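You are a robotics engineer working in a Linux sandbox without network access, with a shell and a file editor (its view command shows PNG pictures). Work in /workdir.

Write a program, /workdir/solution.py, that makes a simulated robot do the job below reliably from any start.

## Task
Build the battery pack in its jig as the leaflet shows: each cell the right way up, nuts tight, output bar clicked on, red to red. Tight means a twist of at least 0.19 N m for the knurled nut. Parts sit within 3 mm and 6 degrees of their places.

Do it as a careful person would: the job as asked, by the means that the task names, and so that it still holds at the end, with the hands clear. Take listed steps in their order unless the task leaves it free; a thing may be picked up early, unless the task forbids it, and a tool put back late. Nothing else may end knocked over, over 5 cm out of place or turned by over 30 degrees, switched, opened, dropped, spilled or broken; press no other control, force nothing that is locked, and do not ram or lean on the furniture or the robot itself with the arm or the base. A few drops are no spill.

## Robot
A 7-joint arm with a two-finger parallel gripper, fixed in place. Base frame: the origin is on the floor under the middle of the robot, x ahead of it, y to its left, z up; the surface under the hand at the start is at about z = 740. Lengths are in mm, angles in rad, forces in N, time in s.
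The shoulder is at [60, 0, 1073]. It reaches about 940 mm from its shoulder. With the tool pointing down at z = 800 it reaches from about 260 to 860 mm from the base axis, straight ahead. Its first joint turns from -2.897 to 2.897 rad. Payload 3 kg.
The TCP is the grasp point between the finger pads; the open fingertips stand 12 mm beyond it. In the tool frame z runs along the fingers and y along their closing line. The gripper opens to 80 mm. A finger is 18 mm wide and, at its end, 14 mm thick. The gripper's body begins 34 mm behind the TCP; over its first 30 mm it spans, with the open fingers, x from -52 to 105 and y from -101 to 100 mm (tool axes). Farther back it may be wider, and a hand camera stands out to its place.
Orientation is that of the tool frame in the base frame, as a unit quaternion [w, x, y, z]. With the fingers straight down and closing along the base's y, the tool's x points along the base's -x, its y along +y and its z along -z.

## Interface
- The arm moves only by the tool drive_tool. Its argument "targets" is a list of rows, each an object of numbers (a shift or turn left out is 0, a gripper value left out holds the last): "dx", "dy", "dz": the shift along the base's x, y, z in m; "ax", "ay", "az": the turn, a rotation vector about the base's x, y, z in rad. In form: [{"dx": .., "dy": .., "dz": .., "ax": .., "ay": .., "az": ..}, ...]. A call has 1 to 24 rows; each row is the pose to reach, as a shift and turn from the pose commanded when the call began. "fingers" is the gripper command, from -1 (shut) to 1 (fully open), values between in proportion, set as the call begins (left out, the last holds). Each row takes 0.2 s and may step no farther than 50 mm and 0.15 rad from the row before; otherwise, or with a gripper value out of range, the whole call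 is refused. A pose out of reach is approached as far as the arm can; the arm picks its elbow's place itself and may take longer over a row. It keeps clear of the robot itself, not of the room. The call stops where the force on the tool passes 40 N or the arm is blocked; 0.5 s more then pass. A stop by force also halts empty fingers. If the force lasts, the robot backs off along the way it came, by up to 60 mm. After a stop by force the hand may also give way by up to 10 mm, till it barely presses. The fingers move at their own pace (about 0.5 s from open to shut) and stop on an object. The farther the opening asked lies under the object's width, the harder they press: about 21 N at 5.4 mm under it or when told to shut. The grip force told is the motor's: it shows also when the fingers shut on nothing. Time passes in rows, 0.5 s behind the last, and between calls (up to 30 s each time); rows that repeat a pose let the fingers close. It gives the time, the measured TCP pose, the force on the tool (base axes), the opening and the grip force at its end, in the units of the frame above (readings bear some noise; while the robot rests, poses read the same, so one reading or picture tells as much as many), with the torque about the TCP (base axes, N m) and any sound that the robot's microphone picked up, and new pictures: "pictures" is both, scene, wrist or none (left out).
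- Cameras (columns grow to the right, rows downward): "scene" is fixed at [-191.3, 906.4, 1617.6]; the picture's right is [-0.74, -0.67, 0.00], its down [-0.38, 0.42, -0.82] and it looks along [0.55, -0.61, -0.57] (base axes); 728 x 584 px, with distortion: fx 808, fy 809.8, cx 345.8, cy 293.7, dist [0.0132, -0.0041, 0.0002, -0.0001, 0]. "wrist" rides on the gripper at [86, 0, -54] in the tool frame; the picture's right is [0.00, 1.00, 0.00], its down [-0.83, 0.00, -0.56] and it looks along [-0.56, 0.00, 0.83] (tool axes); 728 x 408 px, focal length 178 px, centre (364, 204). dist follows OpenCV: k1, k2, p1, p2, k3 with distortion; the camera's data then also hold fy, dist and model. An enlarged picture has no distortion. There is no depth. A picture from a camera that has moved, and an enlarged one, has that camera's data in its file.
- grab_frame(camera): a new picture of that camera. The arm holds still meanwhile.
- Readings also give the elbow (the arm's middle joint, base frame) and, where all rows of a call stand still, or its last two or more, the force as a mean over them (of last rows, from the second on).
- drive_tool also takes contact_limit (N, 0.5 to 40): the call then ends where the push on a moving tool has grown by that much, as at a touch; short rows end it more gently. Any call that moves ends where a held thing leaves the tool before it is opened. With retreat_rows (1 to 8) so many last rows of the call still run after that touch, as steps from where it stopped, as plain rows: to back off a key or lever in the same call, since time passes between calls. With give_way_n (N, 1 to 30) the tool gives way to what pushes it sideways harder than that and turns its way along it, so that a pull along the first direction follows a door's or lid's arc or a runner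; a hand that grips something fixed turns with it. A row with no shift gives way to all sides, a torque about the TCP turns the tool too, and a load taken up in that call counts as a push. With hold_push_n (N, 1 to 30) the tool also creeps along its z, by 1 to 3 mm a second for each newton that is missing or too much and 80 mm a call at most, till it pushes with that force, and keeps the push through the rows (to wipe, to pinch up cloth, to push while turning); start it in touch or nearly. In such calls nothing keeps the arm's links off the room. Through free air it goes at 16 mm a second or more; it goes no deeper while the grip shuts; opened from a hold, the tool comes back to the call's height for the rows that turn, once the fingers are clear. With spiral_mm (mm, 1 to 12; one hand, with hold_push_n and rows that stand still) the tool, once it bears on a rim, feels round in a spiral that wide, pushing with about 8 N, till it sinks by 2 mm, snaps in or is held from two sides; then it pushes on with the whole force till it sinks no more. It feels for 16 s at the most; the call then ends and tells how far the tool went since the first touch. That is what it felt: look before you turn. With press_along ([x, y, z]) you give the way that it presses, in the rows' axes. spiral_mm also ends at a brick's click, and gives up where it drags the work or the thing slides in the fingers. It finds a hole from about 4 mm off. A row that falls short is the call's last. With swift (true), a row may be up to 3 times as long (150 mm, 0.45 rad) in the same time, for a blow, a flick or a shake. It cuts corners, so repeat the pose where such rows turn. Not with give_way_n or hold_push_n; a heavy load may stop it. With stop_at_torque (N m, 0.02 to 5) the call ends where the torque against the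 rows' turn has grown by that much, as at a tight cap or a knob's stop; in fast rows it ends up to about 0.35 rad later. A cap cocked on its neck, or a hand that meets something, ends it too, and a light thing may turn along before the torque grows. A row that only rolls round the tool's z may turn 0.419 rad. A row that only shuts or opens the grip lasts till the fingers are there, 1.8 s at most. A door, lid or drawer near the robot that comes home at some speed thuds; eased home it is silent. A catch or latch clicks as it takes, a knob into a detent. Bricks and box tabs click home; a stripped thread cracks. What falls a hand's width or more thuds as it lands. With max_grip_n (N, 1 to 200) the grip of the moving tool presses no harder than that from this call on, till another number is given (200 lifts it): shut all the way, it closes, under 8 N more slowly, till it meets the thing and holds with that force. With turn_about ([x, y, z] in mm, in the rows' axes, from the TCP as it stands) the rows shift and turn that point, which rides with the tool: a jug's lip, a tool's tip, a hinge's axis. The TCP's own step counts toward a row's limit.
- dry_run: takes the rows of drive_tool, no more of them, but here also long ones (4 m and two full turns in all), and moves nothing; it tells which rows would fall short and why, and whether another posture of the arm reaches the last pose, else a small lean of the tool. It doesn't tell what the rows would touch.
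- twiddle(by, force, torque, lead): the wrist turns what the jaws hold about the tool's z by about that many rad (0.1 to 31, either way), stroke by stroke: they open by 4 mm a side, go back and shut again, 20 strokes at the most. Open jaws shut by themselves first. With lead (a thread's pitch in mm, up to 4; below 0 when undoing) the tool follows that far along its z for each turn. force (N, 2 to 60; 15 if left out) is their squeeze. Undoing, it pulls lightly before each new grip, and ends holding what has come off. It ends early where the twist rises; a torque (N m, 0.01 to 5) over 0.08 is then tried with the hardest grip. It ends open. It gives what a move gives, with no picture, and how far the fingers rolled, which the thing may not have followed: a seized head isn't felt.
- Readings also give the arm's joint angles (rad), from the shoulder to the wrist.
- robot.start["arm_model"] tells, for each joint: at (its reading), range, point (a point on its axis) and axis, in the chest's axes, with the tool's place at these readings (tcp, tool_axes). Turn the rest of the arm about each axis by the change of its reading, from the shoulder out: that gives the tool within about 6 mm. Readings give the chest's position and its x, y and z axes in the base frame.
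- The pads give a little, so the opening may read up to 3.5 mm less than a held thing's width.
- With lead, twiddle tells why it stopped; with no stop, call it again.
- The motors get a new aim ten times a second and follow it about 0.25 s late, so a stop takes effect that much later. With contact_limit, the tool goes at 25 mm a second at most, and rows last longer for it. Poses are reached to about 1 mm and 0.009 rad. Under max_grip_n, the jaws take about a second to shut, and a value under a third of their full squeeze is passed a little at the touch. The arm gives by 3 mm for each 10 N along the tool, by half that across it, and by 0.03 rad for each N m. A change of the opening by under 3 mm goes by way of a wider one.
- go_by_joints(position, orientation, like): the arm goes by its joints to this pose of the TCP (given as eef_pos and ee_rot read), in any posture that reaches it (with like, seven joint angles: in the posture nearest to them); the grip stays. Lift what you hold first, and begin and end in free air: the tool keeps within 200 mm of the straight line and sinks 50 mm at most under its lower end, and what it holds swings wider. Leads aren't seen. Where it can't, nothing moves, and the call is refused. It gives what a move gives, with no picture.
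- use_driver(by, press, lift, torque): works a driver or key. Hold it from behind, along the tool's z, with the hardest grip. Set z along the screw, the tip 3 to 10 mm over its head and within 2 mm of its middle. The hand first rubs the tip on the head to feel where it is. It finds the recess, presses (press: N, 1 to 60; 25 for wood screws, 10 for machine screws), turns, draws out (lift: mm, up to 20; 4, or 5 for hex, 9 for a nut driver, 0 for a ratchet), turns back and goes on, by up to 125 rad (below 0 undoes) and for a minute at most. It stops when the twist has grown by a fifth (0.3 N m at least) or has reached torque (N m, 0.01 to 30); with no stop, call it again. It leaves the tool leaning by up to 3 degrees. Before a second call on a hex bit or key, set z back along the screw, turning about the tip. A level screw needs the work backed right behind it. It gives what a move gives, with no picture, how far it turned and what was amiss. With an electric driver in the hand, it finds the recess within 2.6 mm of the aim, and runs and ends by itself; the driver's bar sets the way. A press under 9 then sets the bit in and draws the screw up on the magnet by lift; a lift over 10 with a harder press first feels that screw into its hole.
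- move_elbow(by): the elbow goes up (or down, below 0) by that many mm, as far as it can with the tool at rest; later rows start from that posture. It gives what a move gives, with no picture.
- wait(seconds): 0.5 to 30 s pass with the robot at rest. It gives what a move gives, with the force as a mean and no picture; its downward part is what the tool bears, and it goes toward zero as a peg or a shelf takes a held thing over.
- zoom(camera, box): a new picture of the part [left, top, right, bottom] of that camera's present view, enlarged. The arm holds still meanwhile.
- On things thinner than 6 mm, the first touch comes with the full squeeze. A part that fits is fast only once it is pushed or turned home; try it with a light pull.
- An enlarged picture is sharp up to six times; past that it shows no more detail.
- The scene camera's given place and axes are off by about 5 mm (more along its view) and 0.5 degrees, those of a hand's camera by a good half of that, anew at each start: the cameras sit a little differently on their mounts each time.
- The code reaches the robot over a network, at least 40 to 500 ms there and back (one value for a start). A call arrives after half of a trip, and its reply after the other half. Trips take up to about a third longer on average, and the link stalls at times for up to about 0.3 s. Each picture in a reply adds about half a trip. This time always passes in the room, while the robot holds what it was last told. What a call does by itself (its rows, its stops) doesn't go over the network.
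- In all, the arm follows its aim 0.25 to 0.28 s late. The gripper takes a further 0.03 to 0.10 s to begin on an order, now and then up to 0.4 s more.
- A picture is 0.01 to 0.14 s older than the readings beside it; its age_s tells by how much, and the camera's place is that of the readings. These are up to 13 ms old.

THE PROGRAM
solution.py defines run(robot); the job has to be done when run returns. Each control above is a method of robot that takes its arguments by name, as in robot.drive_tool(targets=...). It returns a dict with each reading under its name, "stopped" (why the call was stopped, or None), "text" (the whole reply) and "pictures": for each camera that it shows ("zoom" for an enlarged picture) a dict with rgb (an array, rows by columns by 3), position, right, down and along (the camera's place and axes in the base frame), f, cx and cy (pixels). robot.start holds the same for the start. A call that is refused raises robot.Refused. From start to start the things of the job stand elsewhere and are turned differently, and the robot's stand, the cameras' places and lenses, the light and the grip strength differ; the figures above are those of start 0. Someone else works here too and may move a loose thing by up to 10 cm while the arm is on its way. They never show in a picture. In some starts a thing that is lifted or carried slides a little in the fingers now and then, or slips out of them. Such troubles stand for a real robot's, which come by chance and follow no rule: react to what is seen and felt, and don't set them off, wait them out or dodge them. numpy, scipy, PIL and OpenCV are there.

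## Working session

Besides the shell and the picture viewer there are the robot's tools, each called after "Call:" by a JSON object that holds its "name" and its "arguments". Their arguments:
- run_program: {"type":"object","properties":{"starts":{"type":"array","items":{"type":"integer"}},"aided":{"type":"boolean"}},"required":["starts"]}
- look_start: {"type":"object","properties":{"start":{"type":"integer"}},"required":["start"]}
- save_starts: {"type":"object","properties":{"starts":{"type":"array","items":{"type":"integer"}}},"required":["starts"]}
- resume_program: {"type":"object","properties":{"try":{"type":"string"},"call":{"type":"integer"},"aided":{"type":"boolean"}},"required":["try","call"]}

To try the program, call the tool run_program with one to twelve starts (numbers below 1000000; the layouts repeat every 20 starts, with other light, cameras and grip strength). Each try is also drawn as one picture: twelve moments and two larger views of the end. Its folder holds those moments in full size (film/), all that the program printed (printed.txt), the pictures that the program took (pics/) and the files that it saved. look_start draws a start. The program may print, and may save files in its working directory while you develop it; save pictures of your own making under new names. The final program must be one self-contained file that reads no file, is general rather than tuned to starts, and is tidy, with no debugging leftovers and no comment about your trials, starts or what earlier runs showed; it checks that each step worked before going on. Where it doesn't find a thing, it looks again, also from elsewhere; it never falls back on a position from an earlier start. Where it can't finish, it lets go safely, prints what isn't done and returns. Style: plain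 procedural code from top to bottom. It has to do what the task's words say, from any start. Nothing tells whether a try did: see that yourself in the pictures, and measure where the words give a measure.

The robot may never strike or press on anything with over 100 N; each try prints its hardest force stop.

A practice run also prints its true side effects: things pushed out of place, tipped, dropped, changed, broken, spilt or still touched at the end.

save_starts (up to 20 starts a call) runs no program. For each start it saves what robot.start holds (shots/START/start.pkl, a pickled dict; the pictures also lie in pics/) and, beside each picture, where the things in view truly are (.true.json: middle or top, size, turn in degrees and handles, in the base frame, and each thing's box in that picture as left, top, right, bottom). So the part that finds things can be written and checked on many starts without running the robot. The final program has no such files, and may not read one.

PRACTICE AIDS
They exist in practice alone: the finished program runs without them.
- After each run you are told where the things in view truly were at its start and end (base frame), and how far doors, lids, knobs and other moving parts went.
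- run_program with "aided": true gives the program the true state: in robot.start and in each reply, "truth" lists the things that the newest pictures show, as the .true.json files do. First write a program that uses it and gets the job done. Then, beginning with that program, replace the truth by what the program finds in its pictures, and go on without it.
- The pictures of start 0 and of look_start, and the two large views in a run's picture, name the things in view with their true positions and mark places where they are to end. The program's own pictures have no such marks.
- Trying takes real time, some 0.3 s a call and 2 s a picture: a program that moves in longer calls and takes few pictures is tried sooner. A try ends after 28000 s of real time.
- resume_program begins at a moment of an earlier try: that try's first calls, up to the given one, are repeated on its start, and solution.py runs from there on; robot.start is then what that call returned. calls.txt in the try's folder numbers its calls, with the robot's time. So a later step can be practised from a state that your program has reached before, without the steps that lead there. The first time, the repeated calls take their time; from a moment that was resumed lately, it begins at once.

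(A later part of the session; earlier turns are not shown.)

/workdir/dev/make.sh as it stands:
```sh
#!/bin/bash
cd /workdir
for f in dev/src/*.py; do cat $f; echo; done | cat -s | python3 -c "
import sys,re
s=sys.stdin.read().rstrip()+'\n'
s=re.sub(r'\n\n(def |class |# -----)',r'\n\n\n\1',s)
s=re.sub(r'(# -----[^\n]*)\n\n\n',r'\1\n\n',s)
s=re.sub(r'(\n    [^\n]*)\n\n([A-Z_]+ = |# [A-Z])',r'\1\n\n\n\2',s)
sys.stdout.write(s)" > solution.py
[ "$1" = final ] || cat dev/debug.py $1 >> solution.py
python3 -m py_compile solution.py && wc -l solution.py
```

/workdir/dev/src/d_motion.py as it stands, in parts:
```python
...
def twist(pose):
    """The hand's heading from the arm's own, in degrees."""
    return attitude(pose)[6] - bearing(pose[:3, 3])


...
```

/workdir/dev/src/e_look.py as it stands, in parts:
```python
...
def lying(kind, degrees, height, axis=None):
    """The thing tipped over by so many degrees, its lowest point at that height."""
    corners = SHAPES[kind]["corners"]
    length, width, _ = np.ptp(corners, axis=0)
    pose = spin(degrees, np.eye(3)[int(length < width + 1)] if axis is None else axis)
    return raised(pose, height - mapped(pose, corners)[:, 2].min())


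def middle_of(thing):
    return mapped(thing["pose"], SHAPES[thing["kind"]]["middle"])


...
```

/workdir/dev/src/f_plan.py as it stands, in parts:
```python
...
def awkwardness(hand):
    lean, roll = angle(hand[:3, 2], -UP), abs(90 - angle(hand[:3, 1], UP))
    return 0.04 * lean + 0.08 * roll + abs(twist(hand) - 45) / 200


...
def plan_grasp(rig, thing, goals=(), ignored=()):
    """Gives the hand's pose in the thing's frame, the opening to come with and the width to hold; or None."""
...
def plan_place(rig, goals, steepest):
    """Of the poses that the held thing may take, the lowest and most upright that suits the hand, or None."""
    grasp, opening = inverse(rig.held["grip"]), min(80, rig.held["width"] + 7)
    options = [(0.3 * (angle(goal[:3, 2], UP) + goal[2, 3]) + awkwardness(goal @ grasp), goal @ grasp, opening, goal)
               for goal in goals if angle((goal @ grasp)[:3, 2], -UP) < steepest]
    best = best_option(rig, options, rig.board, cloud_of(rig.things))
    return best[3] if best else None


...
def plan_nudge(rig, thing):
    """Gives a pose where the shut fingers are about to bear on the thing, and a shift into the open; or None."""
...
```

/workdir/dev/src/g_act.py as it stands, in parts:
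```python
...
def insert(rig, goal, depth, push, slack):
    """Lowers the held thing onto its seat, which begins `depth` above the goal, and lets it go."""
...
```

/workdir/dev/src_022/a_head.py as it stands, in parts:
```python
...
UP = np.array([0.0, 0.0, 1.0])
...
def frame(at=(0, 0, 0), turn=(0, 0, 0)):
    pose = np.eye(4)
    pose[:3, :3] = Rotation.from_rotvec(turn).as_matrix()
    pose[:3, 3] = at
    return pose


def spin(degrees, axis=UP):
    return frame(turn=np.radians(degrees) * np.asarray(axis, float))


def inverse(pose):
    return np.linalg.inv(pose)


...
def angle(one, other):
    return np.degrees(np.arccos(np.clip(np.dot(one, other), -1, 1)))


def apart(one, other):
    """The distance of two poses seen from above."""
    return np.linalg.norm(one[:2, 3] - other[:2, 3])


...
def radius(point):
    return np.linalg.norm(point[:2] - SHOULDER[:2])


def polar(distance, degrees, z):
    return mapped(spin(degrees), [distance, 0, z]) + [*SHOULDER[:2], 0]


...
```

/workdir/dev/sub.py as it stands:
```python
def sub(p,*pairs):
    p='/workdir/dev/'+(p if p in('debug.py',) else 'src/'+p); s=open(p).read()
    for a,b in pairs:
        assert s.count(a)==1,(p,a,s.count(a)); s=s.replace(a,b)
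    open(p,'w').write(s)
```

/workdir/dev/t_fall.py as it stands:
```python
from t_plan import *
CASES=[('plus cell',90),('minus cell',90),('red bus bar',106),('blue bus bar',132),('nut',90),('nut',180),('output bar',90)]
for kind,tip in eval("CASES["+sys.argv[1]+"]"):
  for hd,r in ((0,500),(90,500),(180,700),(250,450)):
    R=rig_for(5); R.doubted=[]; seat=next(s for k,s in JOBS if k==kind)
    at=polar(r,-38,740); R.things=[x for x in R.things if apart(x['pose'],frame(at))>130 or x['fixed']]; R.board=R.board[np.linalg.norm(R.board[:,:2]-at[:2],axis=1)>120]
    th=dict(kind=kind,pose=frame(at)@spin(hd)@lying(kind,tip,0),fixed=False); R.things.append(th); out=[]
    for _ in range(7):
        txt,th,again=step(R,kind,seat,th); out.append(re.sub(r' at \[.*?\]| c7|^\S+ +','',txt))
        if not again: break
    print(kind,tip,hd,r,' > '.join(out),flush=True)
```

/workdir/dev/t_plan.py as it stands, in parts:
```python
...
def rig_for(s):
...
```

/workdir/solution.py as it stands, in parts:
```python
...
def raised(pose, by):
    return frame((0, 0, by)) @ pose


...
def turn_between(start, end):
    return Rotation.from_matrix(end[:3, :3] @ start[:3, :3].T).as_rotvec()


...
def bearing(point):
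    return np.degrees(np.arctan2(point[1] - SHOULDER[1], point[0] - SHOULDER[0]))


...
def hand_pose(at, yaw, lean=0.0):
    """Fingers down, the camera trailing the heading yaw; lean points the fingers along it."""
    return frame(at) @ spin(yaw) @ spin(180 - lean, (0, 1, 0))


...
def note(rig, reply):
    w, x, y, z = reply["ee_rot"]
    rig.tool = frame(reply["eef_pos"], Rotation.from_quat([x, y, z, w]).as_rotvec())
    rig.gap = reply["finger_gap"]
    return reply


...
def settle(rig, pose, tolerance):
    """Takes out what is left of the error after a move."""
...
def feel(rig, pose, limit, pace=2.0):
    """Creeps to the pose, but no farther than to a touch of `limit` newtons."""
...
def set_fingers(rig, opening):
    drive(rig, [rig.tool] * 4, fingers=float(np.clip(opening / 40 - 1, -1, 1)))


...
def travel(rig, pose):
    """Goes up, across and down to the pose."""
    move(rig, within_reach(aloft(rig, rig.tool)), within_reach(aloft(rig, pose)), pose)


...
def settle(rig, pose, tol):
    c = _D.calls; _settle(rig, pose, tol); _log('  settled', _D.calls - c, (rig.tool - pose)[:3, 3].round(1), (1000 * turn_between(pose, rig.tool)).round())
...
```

```bash
cd /workdir; export OMP_NUM_THREADS=1; python3 - <<'E'
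import sys,re; sys.path.insert(0,'/workdir/dev')
from sub import sub
sub('f_plan.py',
('''    grasp, opening = inverse(rig.held["grip"]), min(80, rig.held["width"] + 7)
    options = [(0.3 * (angle(goal[:3, 2], UP) + goal[2, 3]) + awkwardness(goal @ grasp), goal @ grasp, opening, goal)
               for goal in goals if angle((goal @ grasp)[:3, 2], -UP) < steepest]
''','''    hands, opening = [goal @ inverse(rig.held["grip"]) for goal in goals], min(80, rig.held["width"] + 7)
    options = [((angle(goal[:3, 2], UP) / 13) ** 2 + 0.25 * goal[2, 3] + awkwardness(hand), hand, opening, goal)
               for hand, goal in zip(hands, goals) if angle(hand[:3, 2], -UP) < steepest]
'''))
E
(timeout 560 python3 dev/t_fall.py 0::2 > /tmp/f0.txt &  timeout 560 python3 dev/t_fall.py 1::2 > /tmp/f1.txt; wait); cat /tmp/f0.txt /tmp/f1.txt | sed 's/PUTDOWN/PD/g; s/ x-\?[0-9]* z-\?[0-9]*//g; s/ [0-9]s h/ h/g'
```

```text
plus cell 90 0 500 w21 p53 l37 PD tilt 0 lean 53 h3 > w21 p0 l0
plus cell 90 90 500 w21 p80 l10 PD tilt 90 lean 10 h3 > w21 p45 l45 PD tilt 0 lean 45 h3 > w21 p0 l0
plus cell 90 180 700 w21 p70 l20 PD tilt 90 lean 20 h3 > w21 p45 l45 PD tilt 0 lean 45 h3 > w21 p0 l0
plus cell 90 250 450 w21 p45 l45 PD tilt 0 lean 45 h3 > w21 p0 l0
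red bus bar 106 0 500 b w64 p61 l45 PD tilt 40 lean 21 h3 > b w12 p0 l0
red bus bar 106 90 500 b w64 p96 l10 PD tilt 70 lean 26 h3 > b w64 p86 l20 PD tilt 30 lean 56 h20 > b w12 p0 l0
red bus bar 106 180 700 b w64 p86 l20 PD tilt 30 lean 56 h20 > b w12 p0 l0
red bus bar 106 250 450 b w64 p61 l45 PD tilt 40 lean 21 h3 > b w12 p0 l0
nut 90 0 500 w25 p45 l45 PD tilt 20 lean 25 h3 > w25 p0 l0
nut 90 90 500 w25 p80 l10 PD tilt 60 lean 20 h3 > w25 p45 l45 PD tilt 20 lean 25 h3 > w25 p0 l0
nut 90 180 700 w25 p70 l20 PD tilt 10 lean 60 h20 > w25 p0 l0
nut 90 250 450 w25 p45 l45 PD tilt 20 lean 25 h3 > w25 p0 l0
output bar 90 0 500 w17 p80 l10 PD tilt 20 lean 60 h3 > w26 p0 l0
output bar 90 90 500 w17 p80 l10 PD tilt 40 lean 40 h20 > w26 p0 l0
output bar 90 180 700 w17 p80 l10 PD tilt 40 lean 40 h20 > w26 p0 l0
output bar 90 250 450 w17 p90 l0 PD tilt 30 lean 60 h3 > w26 p0 l0
minus cell 90 0 500 w21 p53 l37 PD tilt 0 lean 53 h3 > w21 p0 l0
minus cell 90 90 500 w21 p80 l10 PD tilt 90 lean 10 h3 > w21 p45 l45 PD tilt 0 lean 45 h3 > w21 p0 l0
minus cell 90 180 700 w21 p70 l20 PD tilt 90 lean 20 h3 > w21 p45 l45 PD tilt 0 lean 45 h3 > w21 p0 l0
minus cell 90 250 450 w21 p45 l45 PD tilt 0 lean 45 h3 > w21 p0 l0
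blue bus bar 132 0 500 w64 p87 l45 PD tilt 60 lean 27 h3 > w12 p0 l0
blue bus bar 132 90 500 w64 p122 l10 PD tilt 100 lean 22 h3 > w64 p102 l30 PD tilt 70 lean 32 h20 > w12 p0 l0
blue bus bar 132 180 700 w64 p112 l20 PD tilt 90 lean 22 h3 > w64 p102 l30 PD tilt 80 lean 22 h3 > w64 p102 l30 PD tilt 80 lean 22 h3 > w64 p102 l30 PD tilt 70 lean 32 h20 > w12 p0 l0
blue bus bar 132 250 450 w64 p87 l45 PD tilt 60 lean 27 h3 > w12 p0 l0
nut 180 0 500 w25 p160 l20 PD tilt 100 lean 60 h20 > w25 p80 l10 PD tilt 30 lean 50 h3 > w25 p0 l0
nut 180 90 500 w25 p160 l20 PD tilt 100 lean 60 h20 > w25 p80 l10 PD tilt 30 lean 50 h3 > w25 p0 l0
nut 180 180 700 w25 p160 l20 PD tilt 100 lean 60 h20 > w25 p70 l20 PD tilt 10 lean 60 h20 > w25 p0 l0
nut 180 250 450 w25 p160 l20 PD tilt 100 lean 60 h20 > w25 p80 l10 PD tilt 30 lean 50 h3 > w25 p0 l0
```

```bash
cd /workdir/dev; export OMP_NUM_THREADS=1; cat > t_nudge.py <<'E'
from t_plan import *
for s,kind,rel,tip,hd in ((5,'plus cell',(0,62,0),90,0),(5,'nut',(0,50,5),0,0),(5,'upper holder',None,0,30),(5,'lid',None,0,80),(5,'red bus bar',(20,50,5),106,90),(5,'minus cell',(90,30,5),90,90)):
    R=rig_for(s); R.doubted=[]
    pose=R.jig['pose']@frame(rel)@spin(hd)@lying(kind,tip,0) if rel else frame(polar(900,10,740))@spin(hd)
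    if not rel: R.things=[x for x in R.things if x['kind']!='leaflet' and (apart(x['pose'],pose)>130 or x['fixed'])]
    th=dict(kind=kind,pose=pose,fixed=False); R.things.append(th)
    g=plan_grasp(R,th); t0=time.time(); n=plan_nudge(R,th)
    print(kind,'r',round(radius(middle_of(th))),'middle',middle_of(th).round(),'jig',R.jig['pose'][:3,3].round(),'grasp',bool(g),'nudge',n and (n[0][:3,3].round(),round(angle(n[0][:3,2],-UP)),round(twist(n[0])),n[1].round()),f'{time.time()-t0:.0f}s')
E
python3 t_nudge.py
```

```text
plus cell r 522 middle [558. 157. 750.] jig [620. 123. 740.] grasp True nudge (array([556., 157., 776.]), 0, 0, array([-35.,  35.,   0.])) 0s
nut r 524 middle [570. 123. 753.] jig [620. 123. 740.] grasp True nudge (array([558., 124., 775.]), 0, -90, array([-35.,  35.,   0.])) 0s
upper holder r 900 middle [946. 156. 749.] jig [620. 123. 740.] grasp True nudge (array([922., 146., 775.]), 37, 180, array([-48., -13.,   0.])) 4s
lid r 900 middle [946. 156. 743.] jig [620. 123. 740.] grasp False nudge (array([923., 160., 763.]), 37, 180, array([-48., -13.,   0.])) 2s
red bus bar r 517 middle [557. 143. 754.] jig [620. 123. 740.] grasp True nudge (array([548., 143., 773.]), 0, 0, array([-35.,  35.,   0.])) 0s
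minus cell r 538 middle [555. 213. 756.] jig [620. 123. 740.] grasp True nudge (array([547., 210., 781.]), 0, 0, array([-35.,  35.,   0.])) 0s
```

```bash
cd /workdir; ls runs | tr '\n' ' '; dev/make.sh
```

```text
002_start0 003_start0 004_start0 005_start0 006_start0 007_start0 007_start1 007_start2 007_start3 007_start4 007_start5 007_start6 007_start7 007_start8 007_start9 008_start0 009_start0 010_start0 011_start0 012_start0 013_start0 014_start1 014_start2 015_start0 015_start10 015_start3 015_start4 015_start5 015_start6 015_start7 015_start8 015_start9 016_start11 016_start12 016_start13 016_start14 016_start15 016_start16 016_start17 016_start18 016_start19 017_start0 018_start0 019_start0 019_start1 019_start2 019_start3 019_start4 019_start5 020_start1 020_start10 020_start11 020_start13 020_start17 020_start7 021_start14 021_start3 021_start8 022_start12 022_start15 022_start2 022_start4 022_start6 022_start9 1537 solution.py
```

Call:
{"name": "run_program", "arguments": {"starts": [22,23,24,25,26,28,29,32], "aided": true}}

```text
start 22: the program ran to its end; ended at 1413 s after 539 calls; force stops 0; side effects: none; picture: runs/023_start22/film.png
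truly, at the start (base frame, mm): lithium cell middle [617.0, 459.0, 775.0], turned -32.0 degrees; lithium cell middle [648.0, 301.0, 780.0], turned -90.0 degrees; lithium cell middle [592.0, 348.0, 780.0], turned -90.0 degrees; lithium cell middle [648.0, 395.0, 780.0], turned -90.0 degrees; lithium cell middle [528.0, 139.0, 775.0], turned -46.0 degrees; lithium cell middle [648.0, 348.0, 780.0], turned -90.0 degrees; lithium cell middle [592.0, 301.0, 780.0], turned -90.0 degrees; lithium cell middle [648.0, 254.0, 780.0], turned -90.0 degrees; upper holder middle [838.0, 371.0, 749.0], turned -4.0 degrees; red bus bar middle [552.0, -317.0, 757.0], turned -104.0 degrees; blue bus bar middle [576.0, -94.0, 759.0], turned 3.0 degrees; black bus bar middle [532.0, -201.0, 759.0], turned 73.0 degrees; pack lid middle [718.0, -204.0, 756.0], turned -99.0 degrees; knurled nut middle [641.0, -242.0, 753.0], turned -99.0 degrees; knurled nut middle [819.0, -256.0, 747.0], turned 17.0 degrees; output bar middle [658.0, -140.0, 760.0], turned -99.0 degrees
truly, at the end (base frame, mm): upper holder middle [620.0, 70.0, 815.0], turned 90.0 degrees; pack lid middle [619.0, 70.0, 829.0], turned -90.0 degrees; knurled nut middle [620.0, -12.0, 839.0], turned -76.0 degrees; knurled nut middle [620.0, 152.0, 839.0], turned -64.0 degrees; output bar middle [620.0, 70.0, 847.0], turned -90.0 degrees; cell holder middle [620.0, 70.0, 796.0], turned -90.0 degrees; cell stand middle [620.0, 325.0, 749.0], turned -90.0 degrees; leaflet middle [955.0, 48.0, 873.0], turned -90.0 degrees; pack board middle [648.0, -197.0, 747.0], turned -99.0 degrees
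Trying again: the minus cell is not in the fingers.
The battery pack is built.
calls 539 pictures 114 clock 1412 real 1992 cpu 45 {'drive_tool': 922, 'go_by_joints': 10, 'zoom': 180, 'twiddle': 830}

start 23: the program ran to its end; ended at 1250 s after 515 calls; force stops 0; side effects: none; picture: runs/023_start23/film.png
truly, at the start (base frame, mm): lithium cell middle [642.0, 545.0, 780.0], turned -90.0 degrees; lithium cell middle [698.0, 451.0, 780.0], turned -90.0 degrees; lithium cell middle [642.0, 498.0, 780.0], turned -90.0 degrees; lithium cell middle [698.0, 545.0, 780.0], turned -90.0 degrees; lithium cell middle [569.0, 278.0, 775.0], turned 132.0 degrees; lithium cell middle [776.0, 443.0, 775.0], turned 124.0 degrees; lithium cell middle [642.0, 451.0, 780.0], turned -90.0 degrees; lithium cell middle [698.0, 404.0, 780.0], turned -90.0 degrees; upper holder middle [640.0, 660.0, 749.0], turned 18.0 degrees; red bus bar middle [624.0, -128.0, 759.0], turned 152.0 degrees; blue bus bar middle [652.0, 67.0, 759.0], turned -139.0 degrees; black bus bar middle [665.0, -34.0, 759.0], turned -93.0 degrees; pack lid middle [802.0, -42.0, 756.0], turned -93.0 degrees; knurled nut middle [729.0, -123.0, 753.0], turned 138.0 degrees; knurled nut middle [735.0, -221.0, 747.0], turned -36.0 degrees; output bar middle [735.0, 15.0, 760.0], turned -93.0 degrees
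truly, at the end (base frame, mm): upper holder middle [670.0, 220.0, 815.0], turned 90.0 degrees; pack lid middle [670.0, 220.0, 829.0], turned -90.0 degrees; knurled nut middle [669.0, 138.0, 839.0], turned 149.0 degrees; knurled nut middle [670.0, 302.0, 839.0], turned -95.0 degrees; output bar middle [670.0, 220.0, 847.0], turned -90.0 degrees; cell holder middle [670.0, 220.0, 796.0], turned -90.0 degrees; cell stand middle [670.0, 475.0, 749.0], turned -90.0 degrees; pack board middle [731.0, -43.0, 747.0], turned -93.0 degrees; leaflet middle [995.0, 323.0, 873.0], turned -95.0 degrees
The battery pack is built.
calls 515 pictures 107 clock 1250 real 1823 cpu 31 {'drive_tool': 885, 'go_by_joints': 8, 'zoom': 167, 'twiddle': 721}

start 24: the program ran to its end; ended at 1545 s after 499 calls; force stops 0; side effects: none; picture: runs/023_start24/film.png
truly, at the start (base frame, mm): lithium cell middle [430.0, 462.0, 775.0], turned -56.0 degrees; lithium cell middle [661.0, 352.0, 780.0], turned -92.0 degrees; lithium cell middle [607.0, 400.0, 780.0], turned -92.0 degrees; lithium cell middle [664.0, 446.0, 780.0], turned -92.0 degrees; lithium cell middle [547.0, 166.0, 775.0], turned -50.0 degrees; lithium cell middle [663.0, 399.0, 780.0], turned -92.0 degrees; lithium cell middle [605.0, 353.0, 780.0], turned -92.0 degrees; lithium cell middle [659.0, 305.0, 780.0], turned -92.0 degrees; upper holder middle [758.0, 251.0, 749.0], turned -89.0 degrees; red bus bar middle [468.0, -162.0, 753.0], turned 23.0 degrees; blue bus bar middle [441.0, -14.0, 753.0], turned 103.0 degrees; black bus bar middle [634.0, -194.0, 759.0], turned -100.0 degrees; pack lid middle [764.0, -176.0, 756.0], turned -90.0 degrees; knurled nut middle [694.0, -226.0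, 753.0], turned -90.0 degrees; knurled nut middle [672.0, -270.0, 753.0], turned -69.0 degrees; output bar middle [694.0, -123.0, 760.0], turned -90.0 degrees
truly, at the end (base frame, mm): lithium cell middle [599.0, 107.0, 785.0], turned -108.0 degrees; lithium cell middle [600.0, 160.0, 785.0], turned -60.0 degrees; lithium cell middle [599.0, 134.0, 785.0], turned -95.0 degrees; upper holder middle [620.0, 120.0, 815.0], turned -91.0 degrees; pack lid middle [620.0, 119.0, 829.0], turned -91.0 degrees; knurled nut middle [621.0, 202.0, 839.0], turned -100.0 degrees; knurled nut middle [619.0, 38.0, 839.0], turned -135.0 degrees; output bar middle [620.0, 120.0, 847.0], turned -90.0 degrees; cell holder middle [620.0, 120.0, 796.0], turned -91.0 degrees; leaflet middle [908.0, 188.0, 873.0], turned -90.0 degrees; cell stand middle [634.0, 376.0, 749.0], turned -92.0 degrees; pack board middle [694.0, -181.0, 747.0], turned -90.0 degrees
The battery pack is built.
calls 499 pictures 111 clock 1545 real 2734 cpu 33 {'drive_tool': 761, 'go_by_joints': 9, 'zoom': 165, 'twiddle': 1757}

start 25: the program ran to its end; ended at 1138 s after 450 calls; force stops 0; side effects: none; picture: runs/023_start25/film.png
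truly, at the start (base frame, mm): lithium cell middle [466.0, 386.0, 775.0], turned -120.0 degrees; lithium cell middle [634.0, 346.0, 780.0], turned -90.0 degrees; lithium cell middle [578.0, 393.0, 780.0], turned -90.0 degrees; lithium cell middle [634.0, 440.0, 780.0], turned -90.0 degrees; lithium cell middle [445.0, 265.0, 775.0], turned -119.0 degrees; lithium cell middle [634.0, 393.0, 780.0], turned -90.0 degrees; lithium cell middle [578.0, 346.0, 780.0], turned -90.0 degrees; lithium cell middle [633.0, 299.0, 780.0], turned -90.0 degrees; upper holder middle [734.0, 383.0, 749.0], turned 73.0 degrees; red bus bar middle [548.0, -222.0, 757.0], turned 86.0 degrees; blue bus bar middle [608.0, -63.0, 759.0], turned 177.0 degrees; black bus bar middle [497.0, -135.0, 753.0], turned -44.0 degrees; pack lid middle [763.0, -159.0, 756.0], turned -97.0 degrees; knurled nut middle [687.0, -200.0, 753.0], turned -97.0 degrees; knurled nut middle [647.0, -249.0, 753.0], turned -100.0 degrees; output bar middle [695.0, -51.0, 760.0], turned -110.0 degrees
truly, at the end (base frame, mm): upper holder middle [620.0, 120.0, 815.0], turned 89.0 degrees; pack lid middle [620.0, 120.0, 829.0], turned -90.0 degrees; knurled nut middle [621.0, 202.0, 839.0], turned -173.0 degrees; knurled nut middle [619.0, 38.0, 839.0], turned -83.0 degrees; output bar middle [620.0, 120.0, 847.0], turned -90.0 degrees; cell holder middle [620.0, 120.0, 796.0], turned -91.0 degrees; cell stand middle [606.0, 369.0, 749.0], turned -90.0 degrees; leaflet middle [955.0, 192.0, 873.0], turned -87.0 degrees; pack board middle [693.0, -156.0, 747.0], turned -97.0 degrees
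The battery pack is built.
calls 450 pictures 102 clock 1138 real 1720 cpu 30 {'drive_tool': 725, 'go_by_joints': 8, 'zoom': 153, 'twiddle': 803}

start 26: the program ran to its end; ended at 1666 s after 605 calls; force stops 0; side effects: none; picture: runs/023_start26/film.png
truly, at the start (base frame, mm): lithium cell middle [642.0, 494.0, 775.0], turned 159.0 degrees; lithium cell middle [601.0, 262.0, 775.0], turned -101.0 degrees; lithium cell middle [422.0, 373.0, 780.0], turned -108.0 degrees; lithium cell middle [490.0, 401.0, 780.0], turned -108.0 degrees; lithium cell middle [356.0, 271.0, 775.0], turned -53.0 degrees; lithium cell middle [475.0, 356.0, 780.0], turned -108.0 degrees; lithium cell middle [408.0, 328.0, 780.0], turned -108.0 degrees; lithium cell middle [447.0, 266.0, 780.0], turned -108.0 degrees; upper holder middle [683.0, 200.0, 749.0], turned 89.0 degrees; red bus bar middle [402.0, -240.0, 753.0], turned -69.0 degrees; blue bus bar middle [394.0, -51.0, 753.0], turned 103.0 degrees; black bus bar middle [560.0, -142.0, 759.0], turned -91.0 degrees; pack lid middle [697.0, -145.0, 756.0], turned -91.0 degrees; knurled nut middle [628.0, -222.0, 753.0], turned 168.0 degrees; knurled nut middle [698.0, -346.0, 747.0], turned 59.0 degrees; output bar middle [628.0, -90.0, 760.0], turned -91.0 degrees
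truly, at the end (base frame, mm): lithium cell middle [550.0, 161.0, 785.0], turned -82.0 degrees; upper holder middle [570.0, 120.0, 815.0], turned 90.0 degrees; pack lid middle [570.0, 120.0, 829.0], turned -91.0 degrees; knurled nut middle [569.0, 38.0, 839.0], turned -140.0 degrees; knurled nut middle [571.0, 202.0, 839.0], turned -75.0 degrees; output bar middle [570.0, 120.0, 847.0], turned -90.0 degrees; cell holder middle [570.0, 120.0, 796.0], turned -91.0 degrees; cell stand middle [441.0, 342.0, 749.0], turned -107.0 degrees; leaflet middle [899.0, 140.0, 873.0], turned -94.0 degrees; pack board middle [627.0, -148.0, 747.0], turned -91.0 degrees
Trying again: the red bus bar is not in the fingers.
Trying again: the nut is no longer where it was.
Trying again: the nut is not in the fingers.
The battery pack is built.
calls 605 pictures 142 clock 1666 real 2158 cpu 59 {'drive_tool': 1087, 'go_by_joints': 18, 'zoom': 235, 'twiddle': 753}

start 28: the program ran to its end; ended at 1679 s after 665 calls; force stops 0; side effects: none; picture: runs/023_start28/film.png
truly, at the start (base frame, mm): lithium cell middle [522.0, 285.0, 775.0], turned 2.0 degrees; lithium cell middle [710.0, 321.0, 780.0], turned -90.0 degrees; lithium cell middle [654.0, 368.0, 780.0], turned -90.0 degrees; lithium cell middle [710.0, 415.0, 780.0], turned -90.0 degrees; lithium cell middle [576.0, 208.0, 775.0], turned 12.0 degrees; lithium cell middle [710.0, 368.0, 780.0], turned -90.0 degrees; lithium cell middle [654.0, 321.0, 780.0], turned -90.0 degrees; lithium cell middle [710.0, 274.0, 780.0], turned -90.0 degrees; upper holder middle [795.0, 300.0, 749.0], turned -90.0 degrees; red bus bar middle [650.0, -331.0, 758.0], turned 135.0 degrees; blue bus bar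 middle [655.0, -98.0, 759.0], turned 10.0 degrees; black bus bar middle [636.0, -188.0, 759.0], turned 116.0 degrees; pack lid middle [793.0, -193.0, 756.0], turned -91.0 degrees; knurled nut middle [711.0, -230.0, 753.0], turned 88.0 degrees; knurled nut middle [813.0, -359.0, 747.0], turned -40.0 degrees; output bar middle [724.0, -139.0, 760.0], turned -91.0 degrees
truly, at the end (base frame, mm): upper holder middle [670.0, 70.0, 815.0], turned -90.0 degrees; pack lid middle [669.0, 70.0, 829.0], turned -91.0 degrees; knurled nut middle [669.0, -12.0, 839.0], turned 142.0 degrees; knurled nut middle [671.0, 152.0, 839.0], turned -79.0 degrees; output bar middle [670.0, 70.0, 847.0], turned -90.0 degrees; cell holder middle [670.0, 70.0, 796.0], turned -91.0 degrees; leaflet middle [983.0, 140.0, 873.0], turned -84.0 degrees; pack board middle [724.0, -189.0, 747.0], turned -91.0 degrees; cell stand middle [682.0, 345.0, 749.0], turned -90.0 degrees
Trying again: the plus cell is not in the fingers.
Trying again: the minus cell is not in the fingers.
The battery pack is built.
calls 665 pictures 141 clock 1679 real 2667 cpu 71 {'drive_tool': 1023, 'go_by_joints': 14, 'zoom': 201, 'twiddle': 1352}

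start 29: the program ran to its end; ended at 1461 s after 582 calls; force stops 0; side effects: none; picture: runs/023_start29/film.png
truly, at the start (base frame, mm): lithium cell middle [454.0, 410.0, 775.0], turned -118.0 degrees; lithium cell middle [659.0, 325.0, 780.0], turned -63.0 degrees; lithium cell middle [587.0, 341.0, 780.0], turned -63.0 degrees; lithium cell middle [616.0, 408.0, 780.0], turned -63.0 degrees; lithium cell middle [448.0, 121.0, 775.0], turned -59.0 degrees; lithium cell middle [637.0, 367.0, 780.0], turned -63.0 degrees; lithium cell middle [609.0, 299.0, 780.0], turned -63.0 degrees; lithium cell middle [680.0, 283.0, 780.0], turned -63.0 degrees; upper holder middle [685.0, 87.0, 749.0], turned 76.0 degrees; red bus bar middle [380.0, -293.0, 753.0], turned -57.0 degrees; blue bus bar middle [495.0, -106.0, 759.0], turned -93.0 degrees; black bus bar middle [459.0, -183.0, 759.0], turned -8.0 degrees; pack lid middle [628.0, -193.0, 756.0], turned -93.0 degrees; knurled nut middle [555.0, -239.0, 753.0], turned -93.0 degrees; knurled nut middle [511.0, -371.0, 747.0], turned -20.0 degrees; output bar middle [561.0, -136.0, 760.0], turned -93.0 degrees
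truly, at the end (base frame, mm): upper holder middle [570.0, 70.0, 815.0], turned -90.0 degrees; pack lid middle [570.0, 70.0, 829.0], turned -90.0 degrees; knurled nut middle [570.0, -12.0, 839.0], turned -68.0 degrees; knurled nut middle [570.0, 152.0, 839.0], turned -78.0 degrees; output bar middle [570.0, 70.0, 847.0], turned -90.0 degrees; cell holder middle [570.0, 70.0, 796.0], turned -90.0 degrees; leaflet middle [868.0, 64.0, 873.0], turned -91.0 degrees; cell stand middle [623.0, 333.0, 749.0], turned -63.0 degrees; pack board middle [558.0, -195.0, 747.0], turned -93.0 degrees
Trying again: the minus cell is not in the fingers.
The battery pack is built.
calls 582 pictures 123 clock 1461 real 2005 cpu 55 {'drive_tool': 970, 'go_by_joints': 11, 'zoom': 192, 'twiddle': 767}

start 32: the program ran to its end; ended at 1448 s after 474 calls; force stops 0; side effects: none; picture: runs/023_start32/film.png
truly, at the start (base frame, mm): lithium cell middle [454.0, 456.0, 775.0], turned 100.0 degrees; lithium cell middle [648.0, 401.0, 780.0], turned -90.0 degrees; lithium cell middle [592.0, 448.0, 780.0], turned -90.0 degrees; lithium cell middle [648.0, 495.0, 780.0], turned -90.0 degrees; lithium cell middle [509.0, 301.0, 775.0], turned -105.0 degrees; lithium cell middle [772.0, 453.0, 775.0], turned -164.0 degrees; lithium cell middle [592.0, 401.0, 780.0], turned -90.0 degrees; lithium cell middle [648.0, 354.0, 780.0], turned -90.0 degrees; upper holder middle [761.0, 241.0, 749.0], turned 98.0 degrees; red bus bar middle [612.0, -192.0, 759.0], turned 163.0 degrees; blue bus bar middle [462.0, 43.0, 753.0], turned 178.0 degrees; black bus bar middle [564.0, -79.0, 757.0], turned -103.0 degrees; pack lid middle [761.0, -92.0, 756.0], turned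 -94.0 degrees; knurled nut middle [687.0, -137.0, 753.0], turned -94.0 degrees; knurled nut middle [634.0, -299.0, 747.0], turned -120.0 degrees; output bar middle [695.0, -35.0, 760.0], turned -94.0 degrees
truly, at the end (base frame, mm): upper holder middle [620.0, 170.0, 815.0], turned 89.0 degrees; pack lid middle [620.0, 169.0, 829.0], turned -91.0 degrees; knurled nut middle [619.0, 88.0, 839.0], turned -129.0 degrees; knurled nut middle [621.0, 252.0, 839.0], turned -128.0 degrees; output bar middle [620.0, 170.0, 847.0], turned -90.0 degrees; cell holder middle [620.0, 170.0, 796.0], turned -91.0 degrees; cell stand middle [620.0, 425.0, 749.0], turned -90.0 degrees; leaflet middle [946.0, 257.0, 873.0], turned -89.0 degrees; pack board middle [691.0, -93.0, 747.0], turned -94.0 degrees
The battery pack is built.
calls 474 pictures 103 clock 1448 real 1962 cpu 35 {'drive_tool': 901, 'go_by_joints': 11, 'zoom': 173, 'twiddle': 836}
```

```bash
cd /workdir; for s in 22 23 24 25 26 28 29 32; do echo == $s; grep -E "twidd|measure_nut ->" runs/023_start$s/log.txt | grep -v "twiddle ->\|\] twiddle" | sed -E 's/\[[0-9.]+, [0-9.]+, ([0-9.]+)\] F.*gap [0-9.]+/z \1/; s/\[([0-9]+) ([0-9]+)s\]/\1/' | cut -c1-250 | tail -n 40 | grep -v measure | tail -n 3; done
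```

```text
== 22
483     . twidd 0 {'by': 10.0, 'force': 60, 'torque': 0.3, 'lead': 1} z 846.7 fingers rolled: 4.52|strokes: 4|stopped: the twist at the wrist rose to the torque asked for
500     . twidd 0 {'by': 10.0, 'force': 60, 'torque': 0.3, 'lead': 1} [618.9, -12.6, 846.3] F [0.4, -0.6, -0.3] gap 37.4 fingers rolled: 3.194|strokes: 4|stopped: the twist at the wrist rose to the torque asked for
509     . twidd 0 {'by': 10.0, 'force': 60, 'torque': 0.3, 'lead': 1} z 847.4 fingers rolled: 0.367|strokes: 2|stopped: the twist at the wrist rose to the torque asked for
== 23
461     . twidd 0 {'by': 10.0, 'force': 60, 'torque': 0.3, 'lead': 1} z 846.2 fingers rolled: 6.196|strokes: 4|stopped: the twist at the wrist rose to the torque asked for
475     . twidd 0 {'by': 10.0, 'force': 60, 'torque': 0.3, 'lead': 1} z 847.1 fingers rolled: 3.194|strokes: 4|stopped: the twist at the wrist rose to the torque asked for
487     . twidd 0 {'by': 10.0, 'force': 60, 'torque': 0.3, 'lead': 1} z 847.7 fingers rolled: 0.017|strokes: 2|stopped: the twist at the wrist rose to the torque asked for
== 24
463     . twidd 0 {'by': 10.0, 'force': 60, 'torque': 0.3, 'lead': 1} z 847.8 fingers rolled: 10.001|strokes: 5
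466     . twidd 0 {'by': 10.0, 'force': 60, 'torque': 0.3, 'lead': 1} z 848.0 fingers rolled: 9.721|strokes: 6
470     . twidd 0 {'by': 10.0, 'force': 60, 'torque': 0.3, 'lead': 1} z 847.2 fingers rolled: 0.017|strokes: 2|stopped: the twist at the wrist rose to the torque asked for
== 25
402     . twidd 0 {'by': 10.0, 'force': 60, 'torque': 0.3, 'lead': 1} z 847.3 fingers rolled: 5.236|strokes: 4|stopped: the twist at the wrist rose to the torque asked for
413     . twidd 0 {'by': 10.0, 'force': 60, 'torque': 0.3, 'lead': 1} z 847.3 fingers rolled: 3.194|strokes: 4|stopped: the twist at the wrist rose to the torque asked for
424     . twidd 0 {'by': 10.0, 'force': 60, 'torque': 0.3, 'lead': 1} z 847.9 fingers rolled: 4.852|strokes: 5|stopped: the twist at the wrist rose to the torque asked for
== 26
552     . twidd 0 {'by': 10.0, 'force': 60, 'torque': 0.3, 'lead': 1} z 846.0 fingers rolled: 5.253|strokes: 4|stopped: the twist at the wrist rose to the torque asked for
563     . twidd 0 {'by': 10.0, 'force': 60, 'torque': 0.3, 'lead': 1} z 846.5 fingers rolled: 2.601|strokes: 3|stopped: the twist at the wrist rose to the torque asked for
574     . twidd 0 {'by': 10.0, 'force': 60, 'torque': 0.3, 'lead': 1} z 847.3 fingers rolled: 0.017|strokes: 2|stopped: the twist at the wrist rose to the torque asked for
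== 28
629     . twidd 0 {'by': 10.0, 'force': 60, 'torque': 0.3, 'lead': 1} z 849.5 fingers rolled: 10.001|strokes: 7
632     . twidd 0 {'by': 10.0, 'force': 60, 'torque': 0.3, 'lead': 1} z 848.1 fingers rolled: 10.001|strokes: 8
637     . twidd 0 {'by': 10.0, 'force': 60, 'torque': 0.3, 'lead': 1} z 848.7 fingers rolled: 7.819|strokes: 7|stopped: the twist at the wrist rose to the torque asked for
== 29
526     . twidd 0 {'by': 10.0, 'force': 60, 'torque': 0.3, 'lead': 1} z 847.0 fingers rolled: 4.992|strokes: 4|stopped: the twist at the wrist rose to the torque asked for
538     . twidd 0 {'by': 10.0, 'force': 60, 'torque': 0.3, 'lead': 1} [569.4, -12.5, 846.8] F [0.1, 0.6, -0.1] gap 37.5 fingers rolled: 3.211|strokes: 4|stopped: the twist at the wrist rose to the torque asked for
554     . twidd 0 {'by': 10.0, 'force': 60, 'torque': 0.3, 'lead': 1} z 845.8 fingers rolled: 0.035|strokes: 2|stopped: the twist at the wrist rose to the torque asked for
== 32
436     . twidd 0 {'by': 10.0, 'force': 60, 'torque': 0.3, 'lead': 1} z 847.7 fingers rolled: 7.697|strokes: 5|stopped: the twist at the wrist rose to the torque asked for
446     . twidd 0 {'by': 10.0, 'force': 60, 'torque': 0.3, 'lead': 1} z 847.0 fingers rolled: 10.001|strokes: 6
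448     . twidd 0 {'by': 10.0, 'force': 60, 'torque': 0.3, 'lead': 1} z 847.2 fingers rolled: 2.094|strokes: 4|stopped: the twist at the wrist rose to the torque asked for
```

View /workdir/runs/023_start28/film.png

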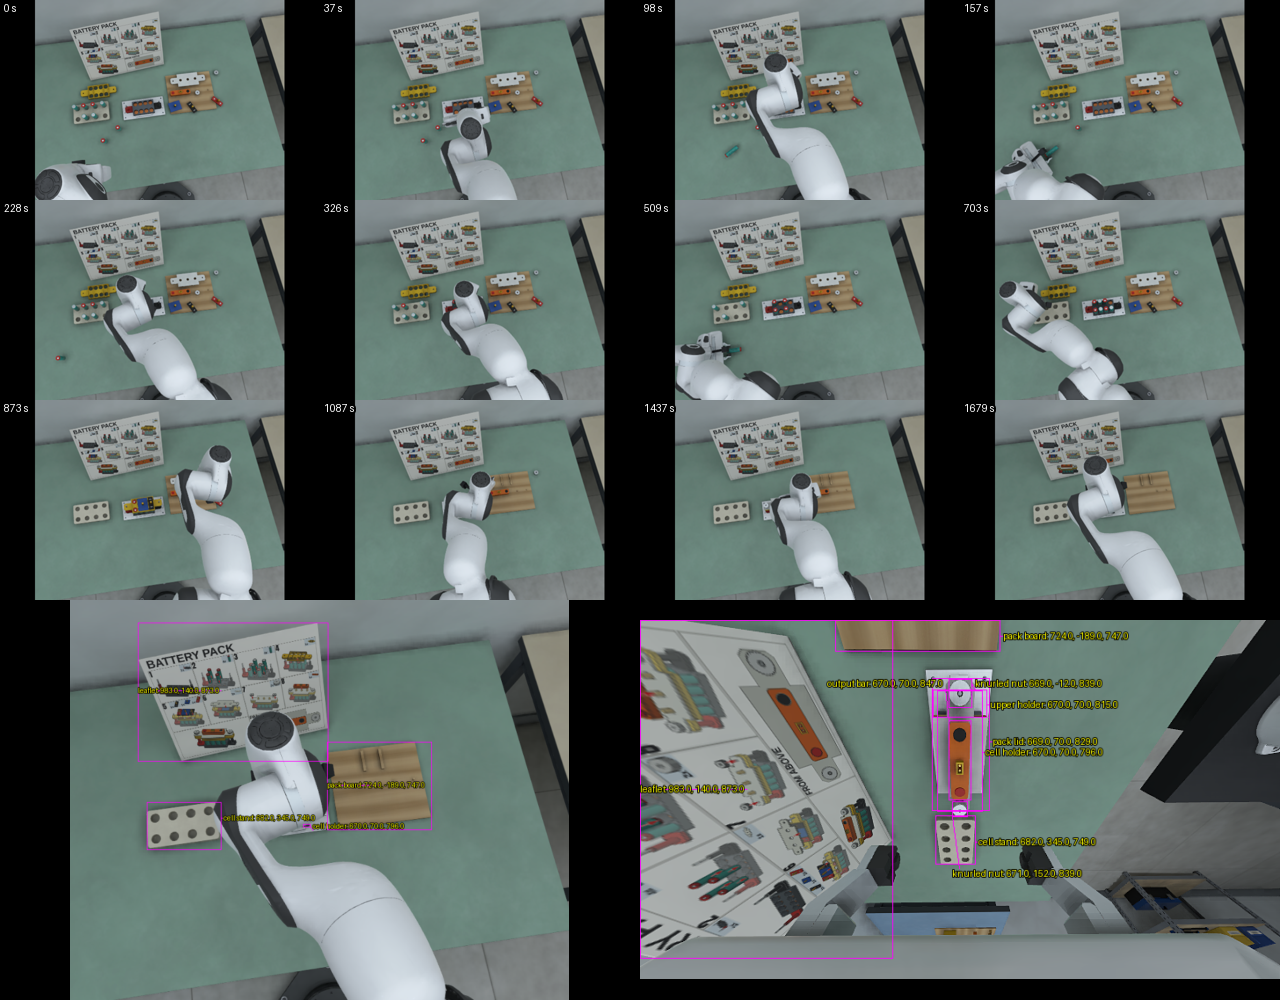

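```bash
cd /workdir; for s in 24 28; do echo == $s; grep -E "\. twidd|measure_nut ->|\] screw" runs/023_start$s/log.txt | sed -E "s/\[[0-9.]+, -?[0-9.]+, ([0-9.]+)\] F (\[[^]]*\]) gap [0-9.]+/z \1/; s/\[([0-9]+) ([0-9]+)s\]/\1/; s/'torque': 0.3, 'lead': 1//; s/ \([0-9.]+s\)//" | cut -c1-220; done
```

```text
== 24
366 screw nut False
371 measure_nut -> 6.18
374     . twidd 0 {'by': 31.0, 'force': 15, } z 850.0 fingers rolled: 18.85|strokes: 7
375 measure_nut -> 3.72
377     . twidd 0 {'by': 20.225355912088823, 'force': 15, } z 846.7 fingers rolled: 18.85|strokes: 7
378 measure_nut -> 0.72
406 screw nut True
411 measure_nut -> 6.31
413     . twidd 0 {'by': 31.0, 'force': 15, } z 850.7 fingers rolled: 18.85|strokes: 7
414 measure_nut -> 3.62
416     . twidd 0 {'by': 19.601629445798636, 'force': 15, } z 848.1 fingers rolled: 18.85|strokes: 7
417 measure_nut -> 0.48
421     . twidd 0 {'by': 10.0, 'force': 60, } z 847.4 fingers rolled: 0.82|strokes: 2|stopped: the twist at the wrist rose to the torque asked for
422 measure_nut -> 0.08
425 screw nut True
429 measure_nut -> -0.23
432     . twidd 0 {'by': 10.0, 'force': 60, } z 847.4 fingers rolled: 10.001|strokes: 8
433 measure_nut -> -0.42
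435     . twidd 0 {'by': 10.0, 'force': 60, } z 846.8 fingers rolled: 2.723|strokes: 6|stopped: the twist at the wrist rose to the torque asked for
436 measure_nut -> -0.23
439 screw nut True
443 measure_nut -> 0.43
447     . twidd 0 {'by': 10.0, 'force': 60, } z 847.8 fingers rolled: 10.001|strokes: 5
448 measure_nut -> 0.75
455     . twidd 0 {'by': 10.0, 'force': 60, } z 848.2 fingers rolled: 10.001|strokes: 5
456 measure_nut -> 0.65
458     . twidd 0 {'by': 10.0, 'force': 60, } z 848.0 fingers rolled: 10.001|strokes: 7
459 measure_nut -> 0.57
461     . twidd 0 {'by': 10.0, 'force': 60, } z 847.3 fingers rolled: 10.001|strokes: 8
462 measure_nut -> 0.34
463     . twidd 0 {'by': 10.0, 'force': 60, } z 847.8 fingers rolled: 10.001|strokes: 5
464 measure_nut -> 0.50
466     . twidd 0 {'by': 10.0, 'force': 60, } z 848.0 fingers rolled: 9.721|strokes: 6
467 measure_nut -> 0.78
470     . twidd 0 {'by': 10.0, 'force': 60, } z 847.2 fingers rolled: 0.017|strokes: 2|stopped: the twist at the wrist rose to the torque asked for
471 measure_nut -> 0.83
== 28
542 screw nut False
546 measure_nut -> 6.30
548     . twidd 0 {'by': 31.0, 'force': 15, } z 851.8 fingers rolled: 18.85|strokes: 7
549 measure_nut -> 3.44
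551     . twidd 0 {'by': 18.442936475261956, 'force': 15, } z 846.9 fingers rolled: 15.708|strokes: 6
552 measure_nut -> 0.60
577 screw nut True
582 measure_nut -> 6.19
585     . twidd 0 {'by': 31.0, 'force': 15, } z 850.7 fingers rolled: 18.85|strokes: 7
586 measure_nut -> 3.54
591     . twidd 0 {'by': 19.094100272124233, 'force': 15, } z 848.6 fingers rolled: 15.708|strokes: 6
592 measure_nut -> 0.47
599     . twidd 0 {'by': 10.0, 'force': 60, } z 847.7 fingers rolled: 4.782|strokes: 4|stopped: the twist at the wrist rose to the torque asked for
600 measure_nut -> 0.53
603 screw nut True
608 measure_nut -> 0.16
615     . twidd 0 {'by': 10.0, 'force': 60, } z 847.1 fingers rolled: 6.336|strokes: 5|stopped: the twist at the wrist rose to the torque asked for
616 measure_nut -> -0.54
619 screw nut True
624 measure_nut -> 0.28
629     . twidd 0 {'by': 10.0, 'force': 60, } z 849.5 fingers rolled: 10.001|strokes: 7
630 measure_nut -> 0.58
632     . twidd 0 {'by': 10.0, 'force': 60, } z 848.1 fingers rolled: 10.001|strokes: 8
633 measure_nut -> 0.18
637     . twidd 0 {'by': 10.0, 'force': 60, } z 848.7 fingers rolled: 7.819|strokes: 7|stopped: the twist at the wrist rose to the torque asked for
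638 measure_nut -> -0.42
```

```bash
cd /workdir; grep -n "install output" -B3 runs/023_start24/log.txt runs/023_start28/log.txt | cut -c1-220; grep -E "^\s*(47[0-9]|64[0-3])\b" runs/023_start24/calls.txt | cut -c1-150 | head; head -3 runs/023_start24/calls.txt | cut -c1-200
cat > dev/x_torque.py <<'E'

def run(robot):
    np.set_printoptions(precision=3, suppress=True)
    rig = SimpleNamespace(robot=robot, table=740.0, held=None, things=[])
    note(rig, robot.start)
    def nuts():
        T = robot.grab_frame(camera='wrist')['truth']
        return sorted([(t['centre'], t['yaw']) for t in T if t['name'] == 'knurled nut'], key=lambda t: t[0][1])
    jig = np.array(JIG)
    travel(rig, hand_pose((*jig, 1000), 0)); set_fingers(rig, 80)
    N = nuts(); print('nuts', N)
    for (c, yaw), way in zip(N, WAYS):
        top = np.array([c[0], c[1], 846.7]); hand = hand_pose(top, bearing(top) + 45)
        travel(rig, raised(hand, 25)); set_fingers(rig, 37); settle(rig, raised(hand, 25), 0.7); feel(rig, hand, 5, pace=4); settle(rig, hand, 0.5)
        zero = robot.wait(seconds=1)['ft_torque'][2]
        set_fingers(rig, 0); r = note(rig, robot.wait(seconds=1)); start = rig.tool; out = []
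        print('way', 'undo' if way > 0 else 'tighten', 'grip', r['grasp_force'], 'gap', r['finger_gap'], 'zero', zero, r['ft_torque'])
        for k in range(STEPS):
            r = note(rig, robot.drive_tool(targets=[{'az': way * 0.012}] * 3))
            out.append((round(float(turn_between(start, rig.tool)[2]), 3), r['ft_torque'][2]))
        print(' '.join(f'{a:.3f}:{t:.2f}' for a, t in out))
        set_fingers(rig, 37); feel(rig, raised(rig.tool, 25), 10, pace=5)
    travel(rig, hand_pose((*jig, 1000), 0)); set_fingers(rig, 80)
    print('nuts', nuts())
E
dev/make.sh final; cat dev/x_torque.py >> solution.py; printf 'JIG, WAYS, STEPS = (620, 120), (1, 1), 30\n' >> solution.py
```

```text
runs/023_start24/log.txt-1075-[472 1497s] unwind
runs/023_start24/log.txt-1076-[473 1498s]     . drive 5 {} [619.4, 204.2, 988.9] F [-0.4, -0.1, 1.2] gap 37.7 
runs/023_start24/log.txt-1077-[474 1502s]     . go_by 0 {} [620.4, 201.8, 1007.0] F [0.0, 1.0, -0.8] gap 37.7 
runs/023_start24/log.txt:1078:[474 1502s] install output bar (0, 0, 92)
--
runs/023_start28/log.txt-1457-[639 1632s] unwind
runs/023_start28/log.txt-1458-[640 1633s]     . drive 5 {} [669.9, 152.7, 989.0] F [-0.3, 0.8, 0.2] gap 37.6 
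runs/023_start28/log.txt-1459-[641 1636s]     . go_by 0 {} [670.1, 151.8, 1007.2] F [-0.5, -0.1, 0.2] gap 37.6 
runs/023_start28/log.txt:1460:[641 1636s] install output bar (0, 0, 92)
470 1494.7 s twiddle
471 1494.8 s zoom
472 1496.9 s drive_tool
473 1498.5 s drive_tool
474 1501.9 s go_by_joints
475 1506.9 s drive_tool
476 1507.0 s zoom
477 1509.8 s drive_tool
478 1509.9 s zoom
479 1515.1 s drive_tool
1 1.2 s drive_tool
2 3.6 s go_by_joints
3 5.0 s drive_tool
1452 solution.py
```

```bash
cd /workdir; python3 - <<'E'
s=open('dev/x_torque.py').read()
s=s.replace("    jig = np.array(JIG)\n","    jig = next(t['centre'] for t in robot.grab_frame(camera='scene')['truth'] + robot.grab_frame(camera='wrist')['truth'] if t['name'] in ('cell holder', 'pack lid'))[:2]\n")
open('dev/x_torque.py','w').write(s)
E
dev/make.sh final; cat dev/x_torque.py >> solution.py; printf 'WAYS, STEPS = (1, 1), 30\n' >> solution.py
```

```text
1452 solution.py
```

Call:
{"name": "resume_program", "arguments": {"try": "023_start24", "call": 474, "aided": true}}

```text
start 24: the program ran to its end; ended at 1524 s after 93 calls; force stops 0; side effects: none; picture: runs/024_start24/film.png
truly, at the start (base frame, mm): lithium cell middle [430.0, 462.0, 775.0], turned -56.0 degrees; lithium cell middle [661.0, 352.0, 780.0], turned -92.0 degrees; lithium cell middle [607.0, 400.0, 780.0], turned -92.0 degrees; lithium cell middle [664.0, 446.0, 780.0], turned -92.0 degrees; lithium cell middle [547.0, 166.0, 775.0], turned -50.0 degrees; lithium cell middle [663.0, 399.0, 780.0], turned -92.0 degrees; lithium cell middle [605.0, 353.0, 780.0], turned -92.0 degrees; lithium cell middle [659.0, 305.0, 780.0], turned -92.0 degrees; upper holder middle [758.0, 251.0, 749.0], turned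 -89.0 degrees; red bus bar middle [468.0, -162.0, 753.0], turned 23.0 degrees; blue bus bar middle [441.0, -14.0, 753.0], turned 103.0 degrees; black bus bar middle [634.0, -194.0, 759.0], turned -100.0 degrees; pack lid middle [764.0, -176.0, 756.0], turned -90.0 degrees; knurled nut middle [694.0, -226.0, 753.0], turned -90.0 degrees; knurled nut middle [672.0, -270.0, 753.0], turned -69.0 degrees; output bar middle [694.0, -123.0, 760.0], turned -90.0 degrees
truly, at the end (base frame, mm): lithium cell middle [599.0, 106.0, 785.0], turned -108.0 degrees; lithium cell middle [599.0, 79.0, 785.0], turned -113.0 degrees; lithium cell middle [600.0, 160.0, 785.0], turned -59.0 degrees; lithium cell middle [600.0, 133.0, 785.0], turned -95.0 degrees; upper holder middle [620.0, 120.0, 815.0], turned -90.0 degrees; red bus bar middle [621.0, 160.0, 833.0], turned 90.0 degrees; blue bus bar middle [620.0, 120.0, 833.0], turned 90.0 degrees; black bus bar middle [620.0, 80.0, 833.0], turned -90.0 degrees; pack lid middle [620.0, 120.0, 829.0], turned -90.0 degrees; knurled nut middle [621.0, 202.0, 839.0], turned -145.0 degrees; knurled nut middle [620.0, 38.0, 839.0], turned -52.0 degrees; output bar middle [694.0, -123.0, 760.0], turned -90.0 degrees; cell holder middle [620.0, 120.0, 796.0], turned -90.0 degrees; leaflet middle [908.0, 188.0, 873.0], turned -90.0 degrees; cell stand middle [633.0, 376.0, 749.0], turned -92.0 degrees; pack board middle [694.0, -181.0, 747.0], turned -90.0 degrees
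nuts [([619.0, 38.0, 839.0], -61.0), ([621.0, 202.0, 839.0], -149.0)]
way undo grip 21.1 gap 23.9 zero 0.03 [0.02, 0.02, -0.04]
0.004:-0.10 0.015:-0.14 0.029:-0.21 0.044:-0.13 0.050:-0.14 0.064:-0.11 0.078:-0.17 0.093:-0.18 0.099:-0.17 0.114:-0.20 0.127:-0.18 0.140:-0.16 0.145:-0.20 0.161:-0.12 0.174:-0.13 0.189:-0.13 0.193:-0.18 0.205:-0.14 0.219:-0.14 0.233:-0.11 0.249:-0.12 0.259:-0.15 0.272:-0.11 0.282:-0.12 0.297:-0.13 0.311:-0.09 0.321:-0.11 0.334:-0.12 0.341:-0.12 0.356:-0.14
way undo grip 20.8 gap 24.3 zero 0.03 [-0.03, -0.02, -0.06]
0.006:-0.12 0.019:-0.09 0.031:-0.08 0.045:-0.05 0.052:-0.08 0.068:-0.07 0.081:-0.07 0.091:-0.01 0.101:-0.06 0.123:-0.06 0.131:-0.05 0.140:-0.04 0.153:-0.01 0.163:-0.14 0.173:-0.14 0.187:-0.11 0.193:-0.21 0.208:-0.12 0.221:-0.18 0.232:-0.21 0.242:-0.24 0.252:-0.20 0.268:-0.28 0.278:-0.21 0.288:-0.22 0.302:-0.23 0.316:-0.17 0.326:-0.22 0.340:-0.23 0.353:-0.17
nuts [([620.0, 38.0, 839.0], -52.0), ([621.0, 202.0, 839.0], -145.0)]
```

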